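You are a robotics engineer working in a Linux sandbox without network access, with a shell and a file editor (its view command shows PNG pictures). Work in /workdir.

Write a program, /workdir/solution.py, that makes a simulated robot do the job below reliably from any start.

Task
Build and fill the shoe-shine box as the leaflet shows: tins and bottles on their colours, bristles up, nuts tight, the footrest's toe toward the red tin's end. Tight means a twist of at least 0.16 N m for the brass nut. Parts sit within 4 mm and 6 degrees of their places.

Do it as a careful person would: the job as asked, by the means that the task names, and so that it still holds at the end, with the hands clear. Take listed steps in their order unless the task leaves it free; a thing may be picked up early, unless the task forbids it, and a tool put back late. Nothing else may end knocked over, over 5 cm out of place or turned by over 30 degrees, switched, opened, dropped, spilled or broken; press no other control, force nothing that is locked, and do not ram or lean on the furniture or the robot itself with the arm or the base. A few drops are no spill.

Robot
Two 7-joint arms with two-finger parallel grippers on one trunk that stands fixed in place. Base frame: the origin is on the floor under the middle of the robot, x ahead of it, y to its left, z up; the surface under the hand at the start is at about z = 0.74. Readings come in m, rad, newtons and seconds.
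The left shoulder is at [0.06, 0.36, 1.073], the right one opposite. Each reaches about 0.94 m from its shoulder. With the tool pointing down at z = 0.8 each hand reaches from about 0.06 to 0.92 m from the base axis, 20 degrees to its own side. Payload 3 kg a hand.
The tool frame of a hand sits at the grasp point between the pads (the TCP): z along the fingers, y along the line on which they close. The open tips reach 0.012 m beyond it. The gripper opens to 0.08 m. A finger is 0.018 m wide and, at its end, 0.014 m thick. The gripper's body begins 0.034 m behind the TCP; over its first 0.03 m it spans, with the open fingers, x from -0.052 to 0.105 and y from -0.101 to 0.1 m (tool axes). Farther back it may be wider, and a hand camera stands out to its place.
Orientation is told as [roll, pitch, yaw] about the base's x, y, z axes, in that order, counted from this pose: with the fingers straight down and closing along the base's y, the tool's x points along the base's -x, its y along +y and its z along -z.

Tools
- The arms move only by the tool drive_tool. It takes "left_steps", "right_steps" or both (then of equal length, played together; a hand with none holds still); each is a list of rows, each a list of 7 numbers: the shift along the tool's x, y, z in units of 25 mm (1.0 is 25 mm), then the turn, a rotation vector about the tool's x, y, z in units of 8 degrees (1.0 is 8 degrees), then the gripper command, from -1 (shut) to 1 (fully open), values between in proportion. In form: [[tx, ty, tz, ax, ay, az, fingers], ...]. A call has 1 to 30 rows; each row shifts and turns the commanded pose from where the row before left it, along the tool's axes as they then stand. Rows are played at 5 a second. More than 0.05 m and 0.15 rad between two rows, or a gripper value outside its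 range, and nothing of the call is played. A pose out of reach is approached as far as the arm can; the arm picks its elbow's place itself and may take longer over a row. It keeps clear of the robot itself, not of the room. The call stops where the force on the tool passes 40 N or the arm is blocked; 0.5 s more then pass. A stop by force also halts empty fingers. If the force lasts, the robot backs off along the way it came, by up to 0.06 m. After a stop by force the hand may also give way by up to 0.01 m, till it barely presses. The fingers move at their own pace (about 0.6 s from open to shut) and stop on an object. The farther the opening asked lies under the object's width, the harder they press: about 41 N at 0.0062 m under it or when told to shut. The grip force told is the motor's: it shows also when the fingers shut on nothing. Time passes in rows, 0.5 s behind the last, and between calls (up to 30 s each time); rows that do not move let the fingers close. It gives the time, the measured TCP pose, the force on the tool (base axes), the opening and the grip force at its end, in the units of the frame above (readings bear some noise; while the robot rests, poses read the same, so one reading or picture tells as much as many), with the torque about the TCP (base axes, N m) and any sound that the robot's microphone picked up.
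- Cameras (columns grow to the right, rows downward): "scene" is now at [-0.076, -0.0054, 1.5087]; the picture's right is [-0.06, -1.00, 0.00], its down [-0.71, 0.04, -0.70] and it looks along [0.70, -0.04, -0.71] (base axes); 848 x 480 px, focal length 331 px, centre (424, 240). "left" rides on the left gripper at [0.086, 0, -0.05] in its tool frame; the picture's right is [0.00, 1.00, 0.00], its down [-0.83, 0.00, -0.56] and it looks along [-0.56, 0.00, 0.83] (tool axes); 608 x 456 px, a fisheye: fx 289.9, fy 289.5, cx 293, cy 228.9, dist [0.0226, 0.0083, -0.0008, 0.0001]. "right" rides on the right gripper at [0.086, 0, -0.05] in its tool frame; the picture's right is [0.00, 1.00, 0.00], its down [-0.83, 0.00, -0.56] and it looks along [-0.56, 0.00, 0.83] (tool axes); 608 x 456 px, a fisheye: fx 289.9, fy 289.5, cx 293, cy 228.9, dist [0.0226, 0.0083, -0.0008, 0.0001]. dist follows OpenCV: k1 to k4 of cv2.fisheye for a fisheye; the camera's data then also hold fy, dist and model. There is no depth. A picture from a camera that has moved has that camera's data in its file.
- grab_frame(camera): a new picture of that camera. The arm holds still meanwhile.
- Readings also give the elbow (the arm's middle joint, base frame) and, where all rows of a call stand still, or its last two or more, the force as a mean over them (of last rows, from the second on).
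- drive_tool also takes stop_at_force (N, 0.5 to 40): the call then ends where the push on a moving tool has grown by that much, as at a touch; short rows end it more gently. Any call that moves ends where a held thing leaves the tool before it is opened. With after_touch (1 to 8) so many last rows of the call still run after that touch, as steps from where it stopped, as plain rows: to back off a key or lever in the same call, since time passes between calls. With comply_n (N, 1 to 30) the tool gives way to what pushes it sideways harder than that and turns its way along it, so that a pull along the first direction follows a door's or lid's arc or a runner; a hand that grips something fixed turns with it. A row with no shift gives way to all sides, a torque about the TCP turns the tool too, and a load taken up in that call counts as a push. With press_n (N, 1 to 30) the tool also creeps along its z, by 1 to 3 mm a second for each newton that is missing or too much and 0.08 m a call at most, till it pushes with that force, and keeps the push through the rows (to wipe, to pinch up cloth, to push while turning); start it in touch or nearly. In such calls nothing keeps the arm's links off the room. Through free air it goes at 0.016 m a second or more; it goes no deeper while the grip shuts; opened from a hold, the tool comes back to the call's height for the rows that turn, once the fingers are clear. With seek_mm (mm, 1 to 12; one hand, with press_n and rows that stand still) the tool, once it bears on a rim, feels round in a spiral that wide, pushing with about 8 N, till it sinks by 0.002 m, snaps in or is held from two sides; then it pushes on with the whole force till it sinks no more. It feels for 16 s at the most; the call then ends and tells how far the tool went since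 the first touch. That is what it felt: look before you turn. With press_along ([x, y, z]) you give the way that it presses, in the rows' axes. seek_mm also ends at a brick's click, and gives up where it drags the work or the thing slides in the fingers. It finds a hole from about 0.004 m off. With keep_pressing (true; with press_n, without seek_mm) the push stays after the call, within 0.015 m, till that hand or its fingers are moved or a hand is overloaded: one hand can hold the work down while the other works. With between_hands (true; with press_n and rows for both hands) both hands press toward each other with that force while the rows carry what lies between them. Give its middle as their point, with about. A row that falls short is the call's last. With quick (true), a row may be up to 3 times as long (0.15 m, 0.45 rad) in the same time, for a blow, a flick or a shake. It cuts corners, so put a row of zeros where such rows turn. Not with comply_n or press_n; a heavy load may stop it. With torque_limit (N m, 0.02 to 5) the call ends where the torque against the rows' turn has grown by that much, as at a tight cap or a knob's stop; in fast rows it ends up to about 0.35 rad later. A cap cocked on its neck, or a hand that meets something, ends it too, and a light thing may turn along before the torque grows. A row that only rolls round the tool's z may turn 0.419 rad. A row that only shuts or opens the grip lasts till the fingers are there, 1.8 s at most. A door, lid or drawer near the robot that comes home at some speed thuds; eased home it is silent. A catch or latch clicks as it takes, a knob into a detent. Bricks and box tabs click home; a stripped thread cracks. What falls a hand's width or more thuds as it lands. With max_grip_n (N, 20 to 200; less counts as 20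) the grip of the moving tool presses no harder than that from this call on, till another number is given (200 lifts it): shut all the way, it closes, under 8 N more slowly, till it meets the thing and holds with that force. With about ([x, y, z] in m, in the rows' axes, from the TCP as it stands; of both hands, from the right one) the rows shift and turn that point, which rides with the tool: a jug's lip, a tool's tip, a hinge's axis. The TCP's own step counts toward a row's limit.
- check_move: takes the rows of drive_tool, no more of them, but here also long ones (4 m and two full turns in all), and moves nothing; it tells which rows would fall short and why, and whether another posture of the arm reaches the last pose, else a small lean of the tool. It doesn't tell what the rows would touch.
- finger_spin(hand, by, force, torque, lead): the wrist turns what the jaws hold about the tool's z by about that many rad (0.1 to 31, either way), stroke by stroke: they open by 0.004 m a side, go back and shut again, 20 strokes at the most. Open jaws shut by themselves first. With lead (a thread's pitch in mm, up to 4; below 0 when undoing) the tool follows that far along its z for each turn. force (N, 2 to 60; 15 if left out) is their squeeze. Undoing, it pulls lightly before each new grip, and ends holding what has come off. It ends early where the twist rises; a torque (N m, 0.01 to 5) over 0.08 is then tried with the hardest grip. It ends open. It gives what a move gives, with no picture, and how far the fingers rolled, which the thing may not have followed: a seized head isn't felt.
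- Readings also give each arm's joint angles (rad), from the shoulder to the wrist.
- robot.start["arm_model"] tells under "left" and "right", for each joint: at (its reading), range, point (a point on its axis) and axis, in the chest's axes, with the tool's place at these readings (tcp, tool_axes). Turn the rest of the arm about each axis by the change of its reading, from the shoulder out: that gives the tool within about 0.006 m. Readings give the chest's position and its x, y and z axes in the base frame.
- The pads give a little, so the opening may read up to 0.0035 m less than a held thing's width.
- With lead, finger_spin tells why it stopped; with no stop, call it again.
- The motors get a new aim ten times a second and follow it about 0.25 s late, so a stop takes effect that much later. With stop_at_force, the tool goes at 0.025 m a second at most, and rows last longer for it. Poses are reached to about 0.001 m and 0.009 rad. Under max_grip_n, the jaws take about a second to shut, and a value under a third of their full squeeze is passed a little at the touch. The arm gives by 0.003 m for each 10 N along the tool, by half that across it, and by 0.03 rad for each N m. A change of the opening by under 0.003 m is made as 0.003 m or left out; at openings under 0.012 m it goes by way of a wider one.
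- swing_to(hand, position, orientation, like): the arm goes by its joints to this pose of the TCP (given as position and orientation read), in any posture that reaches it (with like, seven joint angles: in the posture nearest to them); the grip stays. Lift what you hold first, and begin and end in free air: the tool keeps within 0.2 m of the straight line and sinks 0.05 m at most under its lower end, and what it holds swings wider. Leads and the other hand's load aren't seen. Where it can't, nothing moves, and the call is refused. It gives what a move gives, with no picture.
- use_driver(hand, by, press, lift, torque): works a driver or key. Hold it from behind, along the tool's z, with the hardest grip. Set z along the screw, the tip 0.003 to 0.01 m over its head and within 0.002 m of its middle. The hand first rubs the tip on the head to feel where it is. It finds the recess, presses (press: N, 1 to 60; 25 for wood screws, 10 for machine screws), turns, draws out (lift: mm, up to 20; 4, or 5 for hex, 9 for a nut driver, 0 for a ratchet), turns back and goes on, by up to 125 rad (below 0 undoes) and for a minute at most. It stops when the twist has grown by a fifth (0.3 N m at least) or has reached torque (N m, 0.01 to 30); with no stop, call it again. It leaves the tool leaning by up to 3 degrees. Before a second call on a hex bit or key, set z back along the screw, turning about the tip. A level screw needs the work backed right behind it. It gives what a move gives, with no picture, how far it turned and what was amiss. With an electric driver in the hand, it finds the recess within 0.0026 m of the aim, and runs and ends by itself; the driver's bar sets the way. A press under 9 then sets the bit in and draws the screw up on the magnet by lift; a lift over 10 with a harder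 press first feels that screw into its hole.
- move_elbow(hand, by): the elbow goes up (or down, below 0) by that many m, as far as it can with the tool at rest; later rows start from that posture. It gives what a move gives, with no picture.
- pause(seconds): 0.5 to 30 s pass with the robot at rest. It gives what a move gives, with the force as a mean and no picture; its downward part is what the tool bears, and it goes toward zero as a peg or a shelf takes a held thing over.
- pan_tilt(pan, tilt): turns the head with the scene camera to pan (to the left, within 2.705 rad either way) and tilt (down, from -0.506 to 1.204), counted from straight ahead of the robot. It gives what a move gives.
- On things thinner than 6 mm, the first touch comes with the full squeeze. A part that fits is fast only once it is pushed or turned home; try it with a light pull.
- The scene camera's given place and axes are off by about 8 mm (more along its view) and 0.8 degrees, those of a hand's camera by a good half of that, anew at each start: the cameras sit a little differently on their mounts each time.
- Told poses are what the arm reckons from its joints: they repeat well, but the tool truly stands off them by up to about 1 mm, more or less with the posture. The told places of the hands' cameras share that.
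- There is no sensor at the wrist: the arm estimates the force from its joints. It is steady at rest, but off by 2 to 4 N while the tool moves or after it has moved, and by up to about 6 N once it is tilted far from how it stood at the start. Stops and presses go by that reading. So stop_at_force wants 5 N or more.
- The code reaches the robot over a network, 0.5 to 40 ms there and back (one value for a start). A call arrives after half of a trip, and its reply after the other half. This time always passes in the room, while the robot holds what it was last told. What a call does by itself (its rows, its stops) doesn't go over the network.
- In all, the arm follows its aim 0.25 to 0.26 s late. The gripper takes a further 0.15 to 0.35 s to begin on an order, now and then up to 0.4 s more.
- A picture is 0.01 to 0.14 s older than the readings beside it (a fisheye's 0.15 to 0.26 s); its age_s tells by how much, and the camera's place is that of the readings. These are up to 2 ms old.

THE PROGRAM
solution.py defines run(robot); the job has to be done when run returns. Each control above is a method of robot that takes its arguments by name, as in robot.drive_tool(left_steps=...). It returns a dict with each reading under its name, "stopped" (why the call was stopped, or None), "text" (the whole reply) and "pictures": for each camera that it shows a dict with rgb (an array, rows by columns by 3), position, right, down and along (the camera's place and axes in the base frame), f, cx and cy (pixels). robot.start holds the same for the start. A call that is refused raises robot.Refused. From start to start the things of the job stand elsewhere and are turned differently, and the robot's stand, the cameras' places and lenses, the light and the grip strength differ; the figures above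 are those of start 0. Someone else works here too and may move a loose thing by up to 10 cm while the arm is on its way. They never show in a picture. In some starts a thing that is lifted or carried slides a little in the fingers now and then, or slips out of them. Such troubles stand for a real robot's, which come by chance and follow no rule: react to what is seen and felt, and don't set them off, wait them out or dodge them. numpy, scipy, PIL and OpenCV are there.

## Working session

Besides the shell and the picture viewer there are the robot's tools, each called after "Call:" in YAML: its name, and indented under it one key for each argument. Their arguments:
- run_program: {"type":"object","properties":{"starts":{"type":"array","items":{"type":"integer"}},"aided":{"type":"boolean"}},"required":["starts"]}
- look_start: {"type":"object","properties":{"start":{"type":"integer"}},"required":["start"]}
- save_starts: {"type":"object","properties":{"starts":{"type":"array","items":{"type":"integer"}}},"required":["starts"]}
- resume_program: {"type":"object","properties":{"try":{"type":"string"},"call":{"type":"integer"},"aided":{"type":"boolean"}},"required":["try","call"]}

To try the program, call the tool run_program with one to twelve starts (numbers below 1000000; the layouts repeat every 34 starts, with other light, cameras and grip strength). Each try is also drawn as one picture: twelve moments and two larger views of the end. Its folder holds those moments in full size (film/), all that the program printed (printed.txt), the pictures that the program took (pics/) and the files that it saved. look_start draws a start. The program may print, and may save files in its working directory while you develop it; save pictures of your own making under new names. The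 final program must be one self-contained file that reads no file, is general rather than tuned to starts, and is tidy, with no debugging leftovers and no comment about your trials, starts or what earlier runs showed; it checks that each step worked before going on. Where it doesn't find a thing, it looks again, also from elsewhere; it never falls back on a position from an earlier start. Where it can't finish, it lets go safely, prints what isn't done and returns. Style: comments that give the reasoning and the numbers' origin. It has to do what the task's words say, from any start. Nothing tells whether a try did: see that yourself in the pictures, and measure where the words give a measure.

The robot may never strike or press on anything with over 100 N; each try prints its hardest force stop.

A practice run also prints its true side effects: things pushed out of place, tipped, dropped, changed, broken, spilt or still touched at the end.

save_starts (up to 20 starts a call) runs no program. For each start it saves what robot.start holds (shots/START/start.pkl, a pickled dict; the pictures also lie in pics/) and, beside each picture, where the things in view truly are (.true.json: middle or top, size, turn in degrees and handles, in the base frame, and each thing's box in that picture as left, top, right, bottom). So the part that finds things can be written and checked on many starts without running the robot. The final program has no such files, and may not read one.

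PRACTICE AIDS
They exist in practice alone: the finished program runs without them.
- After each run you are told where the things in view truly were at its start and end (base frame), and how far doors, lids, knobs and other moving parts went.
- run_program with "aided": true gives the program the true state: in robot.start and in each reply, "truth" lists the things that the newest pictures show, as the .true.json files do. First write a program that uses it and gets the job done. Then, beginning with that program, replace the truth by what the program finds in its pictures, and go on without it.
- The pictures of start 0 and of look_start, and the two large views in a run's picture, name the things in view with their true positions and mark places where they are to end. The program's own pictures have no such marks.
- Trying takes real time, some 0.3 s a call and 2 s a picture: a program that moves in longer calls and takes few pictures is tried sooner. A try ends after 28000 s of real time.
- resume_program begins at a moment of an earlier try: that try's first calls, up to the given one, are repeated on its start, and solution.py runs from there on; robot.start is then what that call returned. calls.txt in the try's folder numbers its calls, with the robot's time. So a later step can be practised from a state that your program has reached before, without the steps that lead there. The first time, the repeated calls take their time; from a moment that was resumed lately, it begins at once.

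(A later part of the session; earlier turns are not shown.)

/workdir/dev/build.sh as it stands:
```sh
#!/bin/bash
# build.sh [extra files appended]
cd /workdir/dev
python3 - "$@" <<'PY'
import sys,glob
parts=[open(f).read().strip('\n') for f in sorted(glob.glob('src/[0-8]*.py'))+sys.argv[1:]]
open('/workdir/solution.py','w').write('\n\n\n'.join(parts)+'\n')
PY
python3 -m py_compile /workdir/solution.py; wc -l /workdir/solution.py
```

```bash
cd /workdir/dev; export OMP_NUM_THREADS=1 OPENBLAS_NUM_THREADS=1; ./build.sh; cat t21.py; (python3 t21.py $(seq 0 33) > reg21.txt 2>&1 &) ; cat src/70_job.py | head -300
```

```text
2567 /workdir/solution.py
from lib import *
from lay import things
class FR: start={'left_position':[0,0,0],'left_orientation':[0,0,0],'right_position':[0,0,0],'right_orientation':[0,0,0],'left_finger_gap':.03,'right_finger_gap':.03}
Arm.elbow=property(lambda a:a.balls(a.pose)[-1])
def world(i):
    tr=things(i); c=[t for t in tr if t['name']=='bridge board'][0]['centre']; B=shift(c[0]+.16,c[1],.767)
    A=[Arm(FR,s) for s in ('right','left')]
    for a in A: a.box=B
    A[0].other,A[1].other=A[::-1]
    sc=Scene(); sc.leaflet.pose=shift(.165,0.03,-.026)
    f=glob.glob(f'/workdir/dev/s_*start{i}.pkl')
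    if f:
        P,sc.leaflet.pose=pickle.load(open(f[0],'rb'))
        for t,(k,T) in zip(sc.things,P): t.pose=rested(t.shape,T)
        return A,sc,B
    for t in tr:
        k=NAMES[t['name']]; c=carry(inverse(B),t['centre'])+(0,0,.001)
        if any(w.kind==k and w.pose is not None and np.linalg.norm(w.centre-c)<.006 for w in sc.things): continue
        w=[w for w in sc.things if w.kind==k and w.pose is None][0]
        R=turn(z=t['yaw']*DEG)
        if t['tilt']>80: R=turn(y=t['tilt']*DEG) if c[0]>.1 else turn(x=t['tilt']*DEG)
        w.pose=frame(c)@R@frame(-w.shape.centre)
        if t['tilt']>80: sc.leaflet.pose=shift(.18,0.08,-.026)
    return A,sc,B
if __name__=='__main__':
  for i in map(int,sys.argv[1:]):
    A,sc,B=world(i); t=time.time(); out=[]; worst=0
    for step in leaflet_steps():
        while P:=[p for p in step if not p.filler(sc)]:
            t1=time.time(); place,th,L=choose_leg(A,sc,P); worst=max(worst,time.time()-t1)
            if not L or len(out)>12: out.append(f'{place.kind}: NONE!!!'); th=[w for w in sc.things if w.kind==place.kind and not w.place][0]; th.pose=place.goal(sc); th.place=place; continue
            g=L.grasp.pose
            if L.cost>3.5 or not L.place or tilt(th.pose)>.2: out.append(f"{th.kind}:{L.arm.side[0]} {L.cost:.1f} t{tilt(th.pose)/DEG:.0f} g{(g[:3,3]*1000).round().astype(int).tolist()} l{np.arccos(-g[2,2])/DEG:.0f} b{L.arm.posture(L.start@g)[2]/DEG:.0f},{L.arm.posture(L.goal@g)[2]/DEG:.0f}"+('' if L.place else f' via{(L.goal[:2,3]*1000).round()} t{tilt(L.goal)/DEG:.0f}'))
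            a=L.arm; a.told_aim=a.box@shift(z=.03)@L.start@g; a.load,a.hold,a.opening=th,inverse(g),0
            a.reading={**a.reading,a.side+'_joint angles':[0]*6+[a.sign*a.posture(a.aim)[1]]}
            route(a,sc.obstacles(th),shift(z=(place.mouth if L.place else RACK_MOUTH)+HOVER)@L.goal@g)
            th.pose=L.goal; th.place=L.place
    print(i,B[:2,3],'%.0fs max %.0f'%(time.time()-t,worst),' | '.join(out),flush=True)
# ---------------------------------------------------------------------------
# The job
# ---------------------------------------------------------------------------

TRIES = 30           # carries and looks spent on one place before the job is given up
# N m, call by call; the third as a rule seats the nut. All are over the 0.16 that counts as tight. A weak grip slides at about 0.23.
TWISTS = (0.25, 0.25, 0.25, 0.22, 0.22, 0.2, 0.2, 0.19, 0.19)
TOUCH, PUSH = 7, 15  # N; the force reading is off by up to 4 N while the arm moves
SEATED = 4.5 * MM    # a part that stays higher than this has caught on something; the lowest rim is 6 mm high
THREAD = 6 * MM      # a nut that is set on its stud rests this far above the bridge
PITCH = 1 * MM
# Offsets along and across a part (mm) for its attempts at a holder; the boards' play is 0.5 to 1 mm each way.
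ATTEMPTS = ((0, 0), (0, 0), (0, 0.6), (0, -0.6), (1, 0), (-1, 0))
LOOSE_PARTS = (-0.245, 0.21, -0.57, -0.1)   # the work board's right end and the table round it


def downward(x, y, z, yaw=0.0, pitch=0.0):
    return shift(x, y, z) @ turn(z=yaw) @ turn(y=pitch) @ DOWN


def with_room(seen, planned, room):
    """The tool's pose for a grasp as last seen or, failing room there, a little nearer to the planned one. None if neither has room.

    The pads take up 2.5 mm and 4 degrees, which is also how well one picture shows a part that lies askew.
    """
    move, spin = planned[:3, 3] - seen[:3, 3], rotation_vector(planned @ inverse(seen))
    eased = nudged(seen, *(unit(change) * min(np.linalg.norm(change), most) for change, most in ((move, 2.5 * MM), (spin, 4 * DEG))))
    return next((tool for tool in (seen, eased) if room(tool) > -1 * MM), None)


class Job:
    def __init__(self, robot):
        self.robot = robot
        self.arms = [Arm(robot, side) for side in ('right', 'left')]
        self.arms[0].other, self.arms[1].other = self.arms[::-1]
        self.scene = Scene()

    # -- Looking ------------------------------------------------------------

    def spot_base(self):
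        """The base's pose in the robot's axes, to about 3 cm, from the head camera."""
        best = (-1.0, None)
        for head in (None, (0.0, 0.85), (0.3, 0.8), (-0.3, 0.8)):
            if head:
                self.robot.pan_tilt(pan=head[0], tilt=head[1])
            self.robot.pause(seconds=0.5)
            view = View(self.robot.grab_frame(camera='scene')['pictures']['scene'], np.eye(4))
            # The table is at 0.74 m, and the hands reach it from about 0.45 to 0.95 m ahead.
            found = match_base(view, shift(0.7, 0, 0.74 - TABLE_Z), 0.25, np.arange(-20, 21, 5) * DEG, 4 * MM)
            best = max(best, found, key=lambda found: found[0])
            if best[0] > 0.4:
                break
        return best[1]

    def calibrate_arm(self, arm, guess):
        """Looks at the base from four sides, which fixes the arm's pose of the box and its camera's errors."""
        for turned in (0, 20 * DEG, -20 * DEG):
            arm.box, arm.mount = guess, np.eye(4)
            reach, outward = np.linalg.norm(arm.shoulder[:2]), heading(-arm.shoulder)
            views = []
            for yaw, pitch, back, height in ((0, -10, 0.14, 0.17), (75, 10, 0.09, 0.2), (0, 22, 0.1, 0.2), (-75, 10, 0.09, 0.2)):
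                # A hand that leans toward the robot reaches less far.
                back = max(back, reach - (0.66 if pitch > 15 else 0.74))
                pose = turn(z=outward + turned) @ downward(-back, 0, height, yaw * DEG - turned, pitch * DEG)
                arm.move([shift(z=60 * MM) @ pose, pose] if not views else [pose])
                views.append(arm.look())
            base, support = calibrate(views, np.eye(4))
            if support > 0.33:
                break
        else:
            raise Trouble('the base was not found')
        arm.box = guess @ base
        for view in views:
            view.rebase(base)
        # Most of the work board's two ends is bare, so their median colour is the board's.
        board = np.vstack([level_grid(shift(z=BOARD_Z), (-0.195, 0.125), ends, 8 * MM).reshape(-1, 3)
                           for ends in ((-0.43, -0.16), (0.16, 0.43))])
        colours = [sample(view.smooth, view.project(board)[None])[0][view.clear(board, self.scene.others())] for view in views]
        arm.gain = BOARD_COLOUR / np.median(np.vstack(colours), 0)
        return views

    def survey(self):
        """Finds the base, the leaflet and the loose parts."""
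        for arm in self.arms:
            arm.move([arm.park])
        guess, views = self.spot_base(), []
        for arm in self.arms[::-1]:
            views += self.calibrate_arm(arm, guess)
            if arm.side == 'left':
                arm.move([arm.park])
        self.scene.base.sure = True
        if not self.scene.find_leaflet(views):
            # Unseen, it is taken to stand as near as it can, right behind the work board.
            self.scene.leaflet.pose = shift(WORK_BOARD.high[0], 0, TABLE_Z)
        arm, views = self.arms[0], []
        for x, y, pitch in ((-0.13, -0.25, 15), (-0.13, -0.41, 15), (0, -0.41, 0), (0, -0.25, 0)):
            self.go(arm, arm.within_reach(downward(x, y, 0.2, 0, pitch * DEG)))
            views.append(arm.look())
        self.scene.search(self.scene.lost, views, LOOSE_PARTS)

    def review(self, point, reach, distance):
        """Looks at a spot from three sides and brings the scene up to date there."""
        views = []
        for _ in range(3):
            arm, pose = viewpoint(sorted(self.arms, key=lambda arm: arm.is_parked), self.scene, point, distance, views)
            if arm:
                arm.opening = FULL_OPENING
                self.go(arm, pose)
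                views.append(arm.look())
        if views:
            self.scene.update(views, around(point, reach))
        for thing in self.scene.things:
            if thing.pose is not None and np.linalg.norm(thing.centre - point) < 60 * MM and distance < 0.22:
                thing.sure = True

    def look_over(self):
        """Looks at the whole box."""
        self.review(carry(self.scene.base.pose, UP * 60 * MM), 0.16, 0.3)

    def hunt(self, thing, distance):
        """Looks for a lost part where it was seen last, and then all over the table."""
        spots = [np.array([x, y, BOARD_Z]) for x in (-0.13, 0.13) for y in np.arange(-0.48, 0.5, 0.24)]
        if thing.last_seen is not None:
            last = thing.last_seen * (1, 1, 0)
            spots = [last] + sorted(spots, key=lambda spot: np.linalg.norm(spot - last))
        for spot in spots:
            if thing.pose is None:
                self.review(spot, 0.145, distance)
        if thing.pose is None and thing.last_place and not thing.last_place.filler(self.scene):
            # It was felt to sit and lies nowhere else, so it is only hard to see where it is.
            thing.place, thing.pose = thing.last_place, thing.last_place.goal(self.scene)
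            thing.sure = thing.trusted = True

    def looks(self, arm):
        """The hand's own view and, if the other hand is watching, that one's too."""
        scene, helper, views = self.scene, arm.other, [arm.look()]
        base_seen = scene.track_base(views)
        if not helper.is_parked:
            view = helper.look(arm)
            if not base_seen:
                scene.track_base([view])
            elif (base := scene.base_in([view])) is not None:
                # The two arms disagree by about a millimetre. The base, which both see, takes that out.
                view.rebase(base @ inverse(scene.base.pose))
            views.append(view)
        return views

    # -- Carrying -----------------------------------------------------------

    def travel(self, arm, goal):
        """Takes a hand to a pose through free air. Returns False if its joints or the other arm do not let it."""
        arm.raise_elbow()
        way = route(arm, self.scene.obstacles(arm.load), goal)
        # The balls round the two arms are some 2 cm too large on either side.
        if arm.room(way, arm.other.pose[None]).min() < -40 * MM:
            return False
        # A load is carried more gently, and one that hangs by a stud most gently.
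        step, swing = (35, 7.5) if not arm.load else (10, 3.5) if hangs_by_stud(arm.load, arm.gap) else (25, 7.5)
        stopped = arm.drive(way, step * MM, swing * DEG)
        if stopped not in (None, SHORT):
            raise Trouble(f'the {arm.side} arm was stopped: {stopped}')
        return not stopped

    def park(self, arm):
        if not (arm.is_parked or self.travel(arm, arm.park)):
            arm.unwind()

    def go(self, arm, goal):
        """Like travel, after the other hand has made room, and with a second try from a fresh posture."""
        self.park(arm.other)
        if self.travel(arm, goal):
            return True
        arm.unwind()
        return self.travel(arm, goal)

    def watch(self, arm):
        """Has the other hand look on, since a hand's own camera cannot tell how far along its line of sight a thing has slid."""
        helper = arm.other
        helper.opening = FULL_OPENING
        for margin in (5 * MM, 60 * MM):
            pose = side_view(arm, self.scene, margin)
            # Where the robot itself finds the arms too near, the working one would be blocked.
            if pose is not None and self.travel(helper, pose) and 'other arm' not in helper.reading['text']:
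                return
        self.park(helper)

    def approach(self, thing, leg):
        """Brings the open hand before a thing and looks. Returns the tool's pose for the grasp, or None if the plan no longer fits."""
        arm, scene = leg.arm, self.scene
        grasp = inverse(thing.pose) @ leg.start @ leg.grasp.pose
        planned = thing.pose @ grasp
        arm.opening = min(leg.grasp.width + 2 * SPARE, FULL_OPENING)
        if not self.go(arm, arm.within_reach(planned @ shift(z=-STAND_OFF))):
            scene.failures.append(planned)
            return None
        view = arm.look()
        neighbours = [t for t in scene.things if t is not thing and t.pose is not None and not t.place and not t.sure
                      and np.linalg.norm(t.centre - planned[:3, 3]) < 0.13]
        for other, least in [(thing, DOUBTFUL if thing.sure else CLEAR)] + [(t, GONE) for t in neighbours]:
            score = scene.refit(other, [view], wide=other is thing)
            if score is not None and score < least:
                other.sure = False
                self.review(other.centre, 0.125, 0.21)
                return None
        if apart(thing.pose @ grasp, planned)[0] > 6 * MM:
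            return None
        return with_room(thing.pose @ grasp, planned, lambda tool: scene.obstacles(thing).clearance(tool, padded_hand(arm.opening)))

    def take(self, thing, leg, tool):
        """Shuts the fingers on a thing."""
        arm, grasp = leg.arm, leg.grasp
        arm.settle(tool @ shift(z=-35 * MM), 0.8 * MM)
        arm.drive([tool], step=4 * MM, stop_at_force=TOUCH + 1)
        if apart(arm.pose, tool)[0] > 3.5 * MM:
            raise Trouble(f'the fingers met something on their way to the {thing.kind}')
        arm.grip(0)
        # The pads give by up to 3.5 mm.
        if not (arm.gap > 2 * MM if grasp.rough else -4 * MM < arm.gap - grasp.width < 2.5 * MM):
            raise Trouble(f'the fingers shut to {arm.gap / MM:.1f} mm on the {thing.kind}')
        # The pads centre and square the thing; only what lies along them stays as the hand found it.
        off = inverse(arm.pose) @ tool
        arm.load, arm.hold = thing, frame(off[:3, 3] * (1, 0, 1), rotation_vector(off) * (0, 1, 0)) @ inverse(grasp.pose)
        thing.place, thing.sure = None, False

    def pick_up(self, thing, leg, tool):
        arm = leg.arm
        try:
            self.take(thing, leg, tool)
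            # No part weighs as much as PUSH, so one that pulls harder is caught on something.
            if arm.drive([shift(z=(150 if leg.grasp.pivots else 30) * MM) @ arm.aim], step=5 * MM, stop_at_force=PUSH):
                raise Trouble(f'the {thing.kind} did not come up with the hand')
        except Trouble:
            self.scene.failures.append(tool)
            thing.lose(dropped=arm.load is not None)
            arm.load = None
            raise

    def drag(self, thing, leg, tool):
        """Pulls a board along under the fingertips. Where it ends up is left to the cameras."""
        arm = leg.arm
        self.scene.failures.append(tool)
        arm.grip(0)
        arm.settle(tool @ shift(z=-35 * MM), 0.8 * MM)
        if arm.drive([tool @ shift(z=10 * MM)], step=3 * MM, stop_at_force=TOUCH):
            arm.drive([leg.goal @ inverse(leg.start) @ arm.aim], step=5 * MM, press_n=10, press_along=arm.downward)
            arm.told_aim, thing.pose = arm.told, leg.goal
        thing.lose(dropped=True)
        arm.back_off()

    def hand_over(self, thing, leg):
        """Passes a thing in the air to the other hand, which gets the side that the first one could not reach."""
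        giver, taker, scene = leg.arm, leg.then.arm, self.scene
        grasp = inverse(leg.goal) @ leg.then.start @ leg.then.grasp.pose
        taker.opening = min(leg.then.grasp.width + 2 * SPARE, FULL_OPENING)
        if not (self.go(giver, leg.goal @ leg.grasp.pose) and self.travel(taker, thing.pose @ grasp @ shift(z=-CLEAR_OFF))):
            scene.failures.append(leg.start @ leg.grasp.pose)
            raise Trouble('the hands do not meet')
        try:
            for back in (CLEAR_OFF, STAND_OFF):
                taker.move([thing.pose @ grasp @ shift(z=-back)], step=15 * MM)
                views = [giver.look(taker), taker.look(giver)]
                self.fit_hold(giver, views)
            # The two arms disagree by up to 2 mm, so the last word is with the hand that takes.
            scene.refit(thing, views[1:])
            hands = padded_hand(giver.gap), swept_hand(leg.then.grasp.width)
            tool = with_room(thing.pose @ grasp, giver.pose @ inverse(leg.grasp.pose) @ grasp,
                             lambda tool: blocks_apart(*hands, inverse(giver.pose) @ tool))
            if tool is None:
                raise Trouble(f'the {thing.kind} has slid so that the other hand has no room')
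            self.take(thing, leg.then, tool)
            giver.load = None
        finally:
            empty, width = (taker, leg.then.grasp.width) if giver.load else (giver, leg.grasp.width)
            empty.grip(max(width + 2 * SPARE, empty.opening))
            empty.back_off(CLEAR_OFF)
            self.park(empty)

    def fit_hold(self, arm, views):
        """Notes how the thing lies in the fingers, where it may have slid."""
        if arm.gap < 2 * MM:
            raise Trouble(f'the {arm.load.kind} has slipped out')
        self.scene.fit_held(arm.load, arm.pose, arm.gap, views)
        arm.hold = inverse(arm.pose) @ arm.load.pose

    def check_hold(self, arm):
        """Looks at the thing in the fingers and at what it is to be set on."""
        views = self.looks(arm)
        for other in self.scene.things:
            if other.place and other.kind in ('end board', 'bridge') and arm.load.kind in ('bridge', 'nut', 'footrest'):
                self.scene.refit(other, views)
        self.fit_hold(arm, views)

    def lower(self, arm, goal, mouth, feel):
        """Lowers the held thing from over its holder's mouth. Returns how far above its seat it stays."""
        thing, tool = arm.load, goal @ inverse(arm.hold)

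        def height():
            return arm.pose[2, 3] - tool[2, 3]

        if self.scene.obstacles(thing).clearance(tool, padded_hand(arm.gap)) < -3 * MM:
```

```bash
cd /workdir/dev; sed -n 301,535p src/70_job.py
```

```text
            raise Trouble(f'the {thing.kind} has slid so that the hand has no room')
        if not arm.settle(shift(z=mouth + 5 * MM) @ tool):
            raise Trouble(f'the hand does not get to where the {thing.kind} goes')
        if is_long(thing.kind):
            # Caught at one end, a long part swings in the fingers before any force shows. The cameras see that.
            arm.drive([shift(z=mouth - 7 * MM) @ tool], step=2 * MM, stop_at_force=TOUCH)
            expected = thing.pose
            self.check_hold(arm)
            if height() > mouth - 3 * MM or carry(thing.pose - expected, thing.shape.corners)[:, 2].max() > 4 * MM:
                return mouth
        arm.drive([shift(z=-3 * MM) @ tool], step=2 * MM, stop_at_force=TOUCH)
        if feel and height() > mouth - 3 * MM:
            arm.drive([arm.aim] * 5, press_n=10, seek_mm=3, press_along=arm.downward)
            arm.told_aim = arm.told
        if SEATED < height() < mouth - 2 * MM and thing.kind != 'nut':
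            arm.drive([shift(z=-height() - 4 * MM) @ arm.aim], step=2 * MM, stop_at_force=PUSH)
        return height()

    def set_down(self, arm, pose, place=None):
        """Sets the held thing down at a pose, or into the place that this stands for, with a new look each time it catches."""
        scene, thing = self.scene, arm.load
        mouth = place.mouth if place else RACK_MOUTH
        on_stud = place is not None and thing.kind == 'nut'
        like = inverse(place.goal(scene)) @ pose if place else None

        def goal():
            return place.goal(scene) @ like if place else pose

        for attempt, (along, across) in enumerate(ATTEMPTS if is_long(thing.kind) else ATTEMPTS[:3]):
            over = shift(z=mouth + HOVER) @ goal() @ inverse(arm.hold)
            if attempt:
                arm.move([shift(z=over[2, 3] - arm.aim[2, 3]) @ arm.aim, over], step=8 * MM)
            elif self.go(arm, over):
                self.watch(arm)
            else:
                raise Trouble(f'the hand does not get to where the {thing.kind} goes')
            self.check_hold(arm)
            if place and not scene.base.sure:
                raise Trouble('the box is not where it was')
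            # Feeling round for the holder drags the loose base along, so it is not done often.
            feel = on_stud or (place is not None and attempt in (1, 2))
            if self.lower(arm, goal() @ shift(along * MM, across * MM), mouth, feel) < SEATED + THREAD * on_stud:
                return
        raise Trouble(f'the {thing.kind} does not go down')

    def let_go(self, arm, width):
        thing, arm.load = arm.load, None
        thing.pose = rested(thing.shape, thing.pose)
        # Under 12 mm the fingers would first open wider of their own accord.
        arm.grip(max(width + 2 * RELEASE, 12.5 * MM))
        arm.back_off()

    def carry(self, thing, leg):
        tool = self.approach(thing, leg)
        if tool is None:
            return
        if not leg.grasp.width:
            return self.drag(thing, leg, tool)
        origin = tool @ inverse(leg.grasp.pose)
        self.pick_up(thing, leg, tool)
        if leg.grasp.rough:
            # It is laid on open ground, and looked at anew there.
            self.go(leg.arm, shift(z=HOVER) @ leg.goal @ leg.grasp.pose)
            return self.free(leg.arm)
        try:
            if leg.then:
                self.hand_over(thing, leg)
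                leg, origin = leg.then, None
            self.set_down(leg.arm, leg.goal, leg.place)
        except Trouble:
            if self.still_holds(leg.arm):
                self.scene.failures.append(leg.goal @ leg.grasp.pose)
                self.put_back(thing, leg, origin)
            raise
        thing.place = leg.place
        if thing.kind == 'nut' and leg.place and leg.grasp.is_square:
            leg.arm.load = None
            self.spin(leg.arm, thing, leg.grasp, THREAD)
        else:
            self.let_go(leg.arm, leg.grasp.width)
        self.confirm(leg.arm, thing)

    def put_back(self, thing, leg, origin):
        """Sets a thing down where it came from or, if it has changed hands since, on a free spot."""
        arm = leg.arm
        arm.move([shift(z=15 * MM) @ arm.aim], step=8 * MM)
        if origin is None:
            origin = refuge(self.arms, self.scene.obstacles(thing), thing, leg)
        self.set_down(arm, origin)
        self.let_go(arm, leg.grasp.width)
        self.confirm(arm, thing)

    def still_holds(self, arm):
        arm.call('pause', seconds=1)
        if arm.load and arm.gap < 2 * MM:
            arm.load.lose(dropped=True)
            arm.load = None
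        return arm.load is not None

    def confirm(self, arm, thing):
        """Looks at a thing that the hand has just left, and at those that were placed before it."""
        scene, views = self.scene, self.looks(arm)
        score = scene.refit(thing, views)
        # A placed part was felt to sit, and may show poorly for glare, shade and its neighbours.
        if (score is not None and score < (GONE if thing.place else FOUND)) or (thing.place and not thing.place.holds(scene, thing)):
            self.review(thing.centre, 0.1, 0.21)
        elif thing.place:
            thing.sure = True
        for other in scene.things:
            # Bottles and the dauber stand tall in low rings, and a passing part can knock them out.
            if other.place and other is not thing and is_tall(other.kind) and scene.seems_gone(other, views, 0.8):
                return self.review(other.centre, 0.1, 0.21)

    # -- The nuts -----------------------------------------------------------

    def spin(self, arm, nut, grasp, height):
        """Runs a nut down its stud from this height over the bridge, until it bears and stands a tight nut's twist."""
        place, goal = nut.place, nut.place.goal(self.scene)
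        # The hand, the nut and the stud were each seen to a millimetre or so; the one in the middle is the best guess.
        middle = np.median([arm.pose[:2, 3], nut.pose[:2, 3], goal[:2, 3]], 0)
        twist, twists = arm.twist, 0

        def stand_ready():
            # The strokes leave the hand at any twist, a millimetre aside, and lagging behind the nut.
            arm.grip(grasp.width + 3 * SPARE)
            arm.twist_to(twist)
            arm.settle(downward(*middle, goal[2, 3] + grasp.pose[2, 3] + height, heading((arm.pose @ DOWN)[:2, 0])), 0.5 * MM)

        stand_ready()
        for torque in TWISTS:
            reply = arm.call('finger_spin', hand=arm.side, by=min(2 * np.pi * height / PITCH + 4, 31),
                             lead=PITCH / MM, torque=torque, force=20)
            arm.told_aim, rolled = arm.told, abs(reply['fingers rolled'])
            height = max(height - PITCH * rolled / (2 * np.pi), 0)
            twists = twists + 1 if 'torque asked' in (reply['stopped'] or '') else 0
            stand_ready()
            # Fingers that rub may end a call too, so it takes two in a row: the second one
            # at once or, as weak fingers slide round a tight nut, with the whole thread run down.
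            stuck = twists > 1 and (rolled < 1 or height == 0)
            if stuck or (reply['stopped'] and not twists):
                break
        # A nut that jams with half its thread still to go is cocked.
        place.tight = stuck and height < THREAD / 2
        nut.pose = goal if place.tight else shift(z=height) @ goal
        arm.back_off()

    def tighten(self, place):
        """Takes hold of a nut that is on its stud already."""
        nut = place.filler(self.scene)
        station = Station(self.arms, self.scene.obstacles(nut), alike('nut', nut.pose), GRASPS['nut'], square=True)
        leg = plan_leg(station, station)
        if not leg:
            raise Trouble('no hand reaches the nut')
        tool = self.approach(nut, leg)
        if tool is not None:
            leg.arm.settle(tool @ shift(z=-20 * MM))
            leg.arm.move([tool], step=4 * MM, stop_at_force=TOUCH)
            self.spin(leg.arm, nut, leg.grasp, np.clip(nut.pose[2, 3] - place.goal(self.scene)[2, 3], 0, THREAD))
            self.confirm(leg.arm, nut)

    # -- The whole ----------------------------------------------------------

    def advance(self, places):
        """Does the next thing that brings one of these places nearer to being done."""
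        scene = self.scene
        if not scene.base.sure:
            places[0].tries += 1
            return self.look_over()
        if scene.lost:
            thing = scene.lost[0]
            self.hunt(thing, 0.22 if places[0].tries >= TRIES / 2 else 0.27)
            # A search of the whole table is worth making only twice.
            places[0].tries += 1 if thing.pose is not None else TRIES / 2 + 1
            return
        if places[0].filler(scene):
            places[0].tries += 1
            return self.tighten(places[0])
        place, thing, leg = choose_leg(self.arms, scene, places)
        place.tries += 1
        if not leg:
            parts = [t for t in scene.things if t.kind == place.kind and not t.place]
            place.tries += 2
            self.review(parts[int(place.tries) % len(parts)].centre, 0.125, 0.21)
        elif not (thing.sure or (thing.clear and is_level(thing.pose))):
            # One picture does not tell how a thing leans.
            self.review(thing.centre, 0.07, 0.19)
        else:
            self.carry(thing, leg)

    def free(self, arm):
        """Draws a hand back after trouble. What it still holds is lowered onto whatever is under it."""
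        if self.still_holds(arm):
            thing = arm.load
            arm.drive([shift(z=-0.3) @ arm.aim], step=5 * MM, stop_at_force=TOUCH)
            arm.load = None
            thing.lose(dropped=True)
        arm.grip(max(arm.opening, arm.gap + 2 * RELEASE, 12.5 * MM))
        if arm.drive([arm.aim @ shift(z=-60 * MM)], step=8 * MM, stop_at_force=PUSH):
            arm.unwind()

    def undone(self):
        """The places of the first step that is not done."""
        steps = ([place for place in step if not place.is_done(self.scene)] for step in self.scene.steps)
        return next((places for places in steps if places), [])

    def build(self):
        """Works through the leaflet, and looks the box over when all is done."""
        looked_over = False
        while (places := self.undone()) or not looked_over:
            if any(place.tries > TRIES for place in places):
                return
            try:
                looked_over = not places
                if places:
                    self.advance(places)
                else:
                    self.look_over()
            except Trouble as trouble:
                print(f'Trying again: {trouble}.')
                for arm in self.arms:
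                    if not arm.is_parked:
                        self.free(arm)


def run(robot):
    job = Job(robot)
    try:
        job.survey()
        job.build()
        for arm in job.arms:
            job.park(arm)
    except Trouble as trouble:
        print(f'Stopped: {trouble}.')
    left = [place.kind for place in job.scene.places if not place.is_done(job.scene)]
    print('Not done: ' + ', '.join(left) + '.' if left else 'The box is built and filled.')
```

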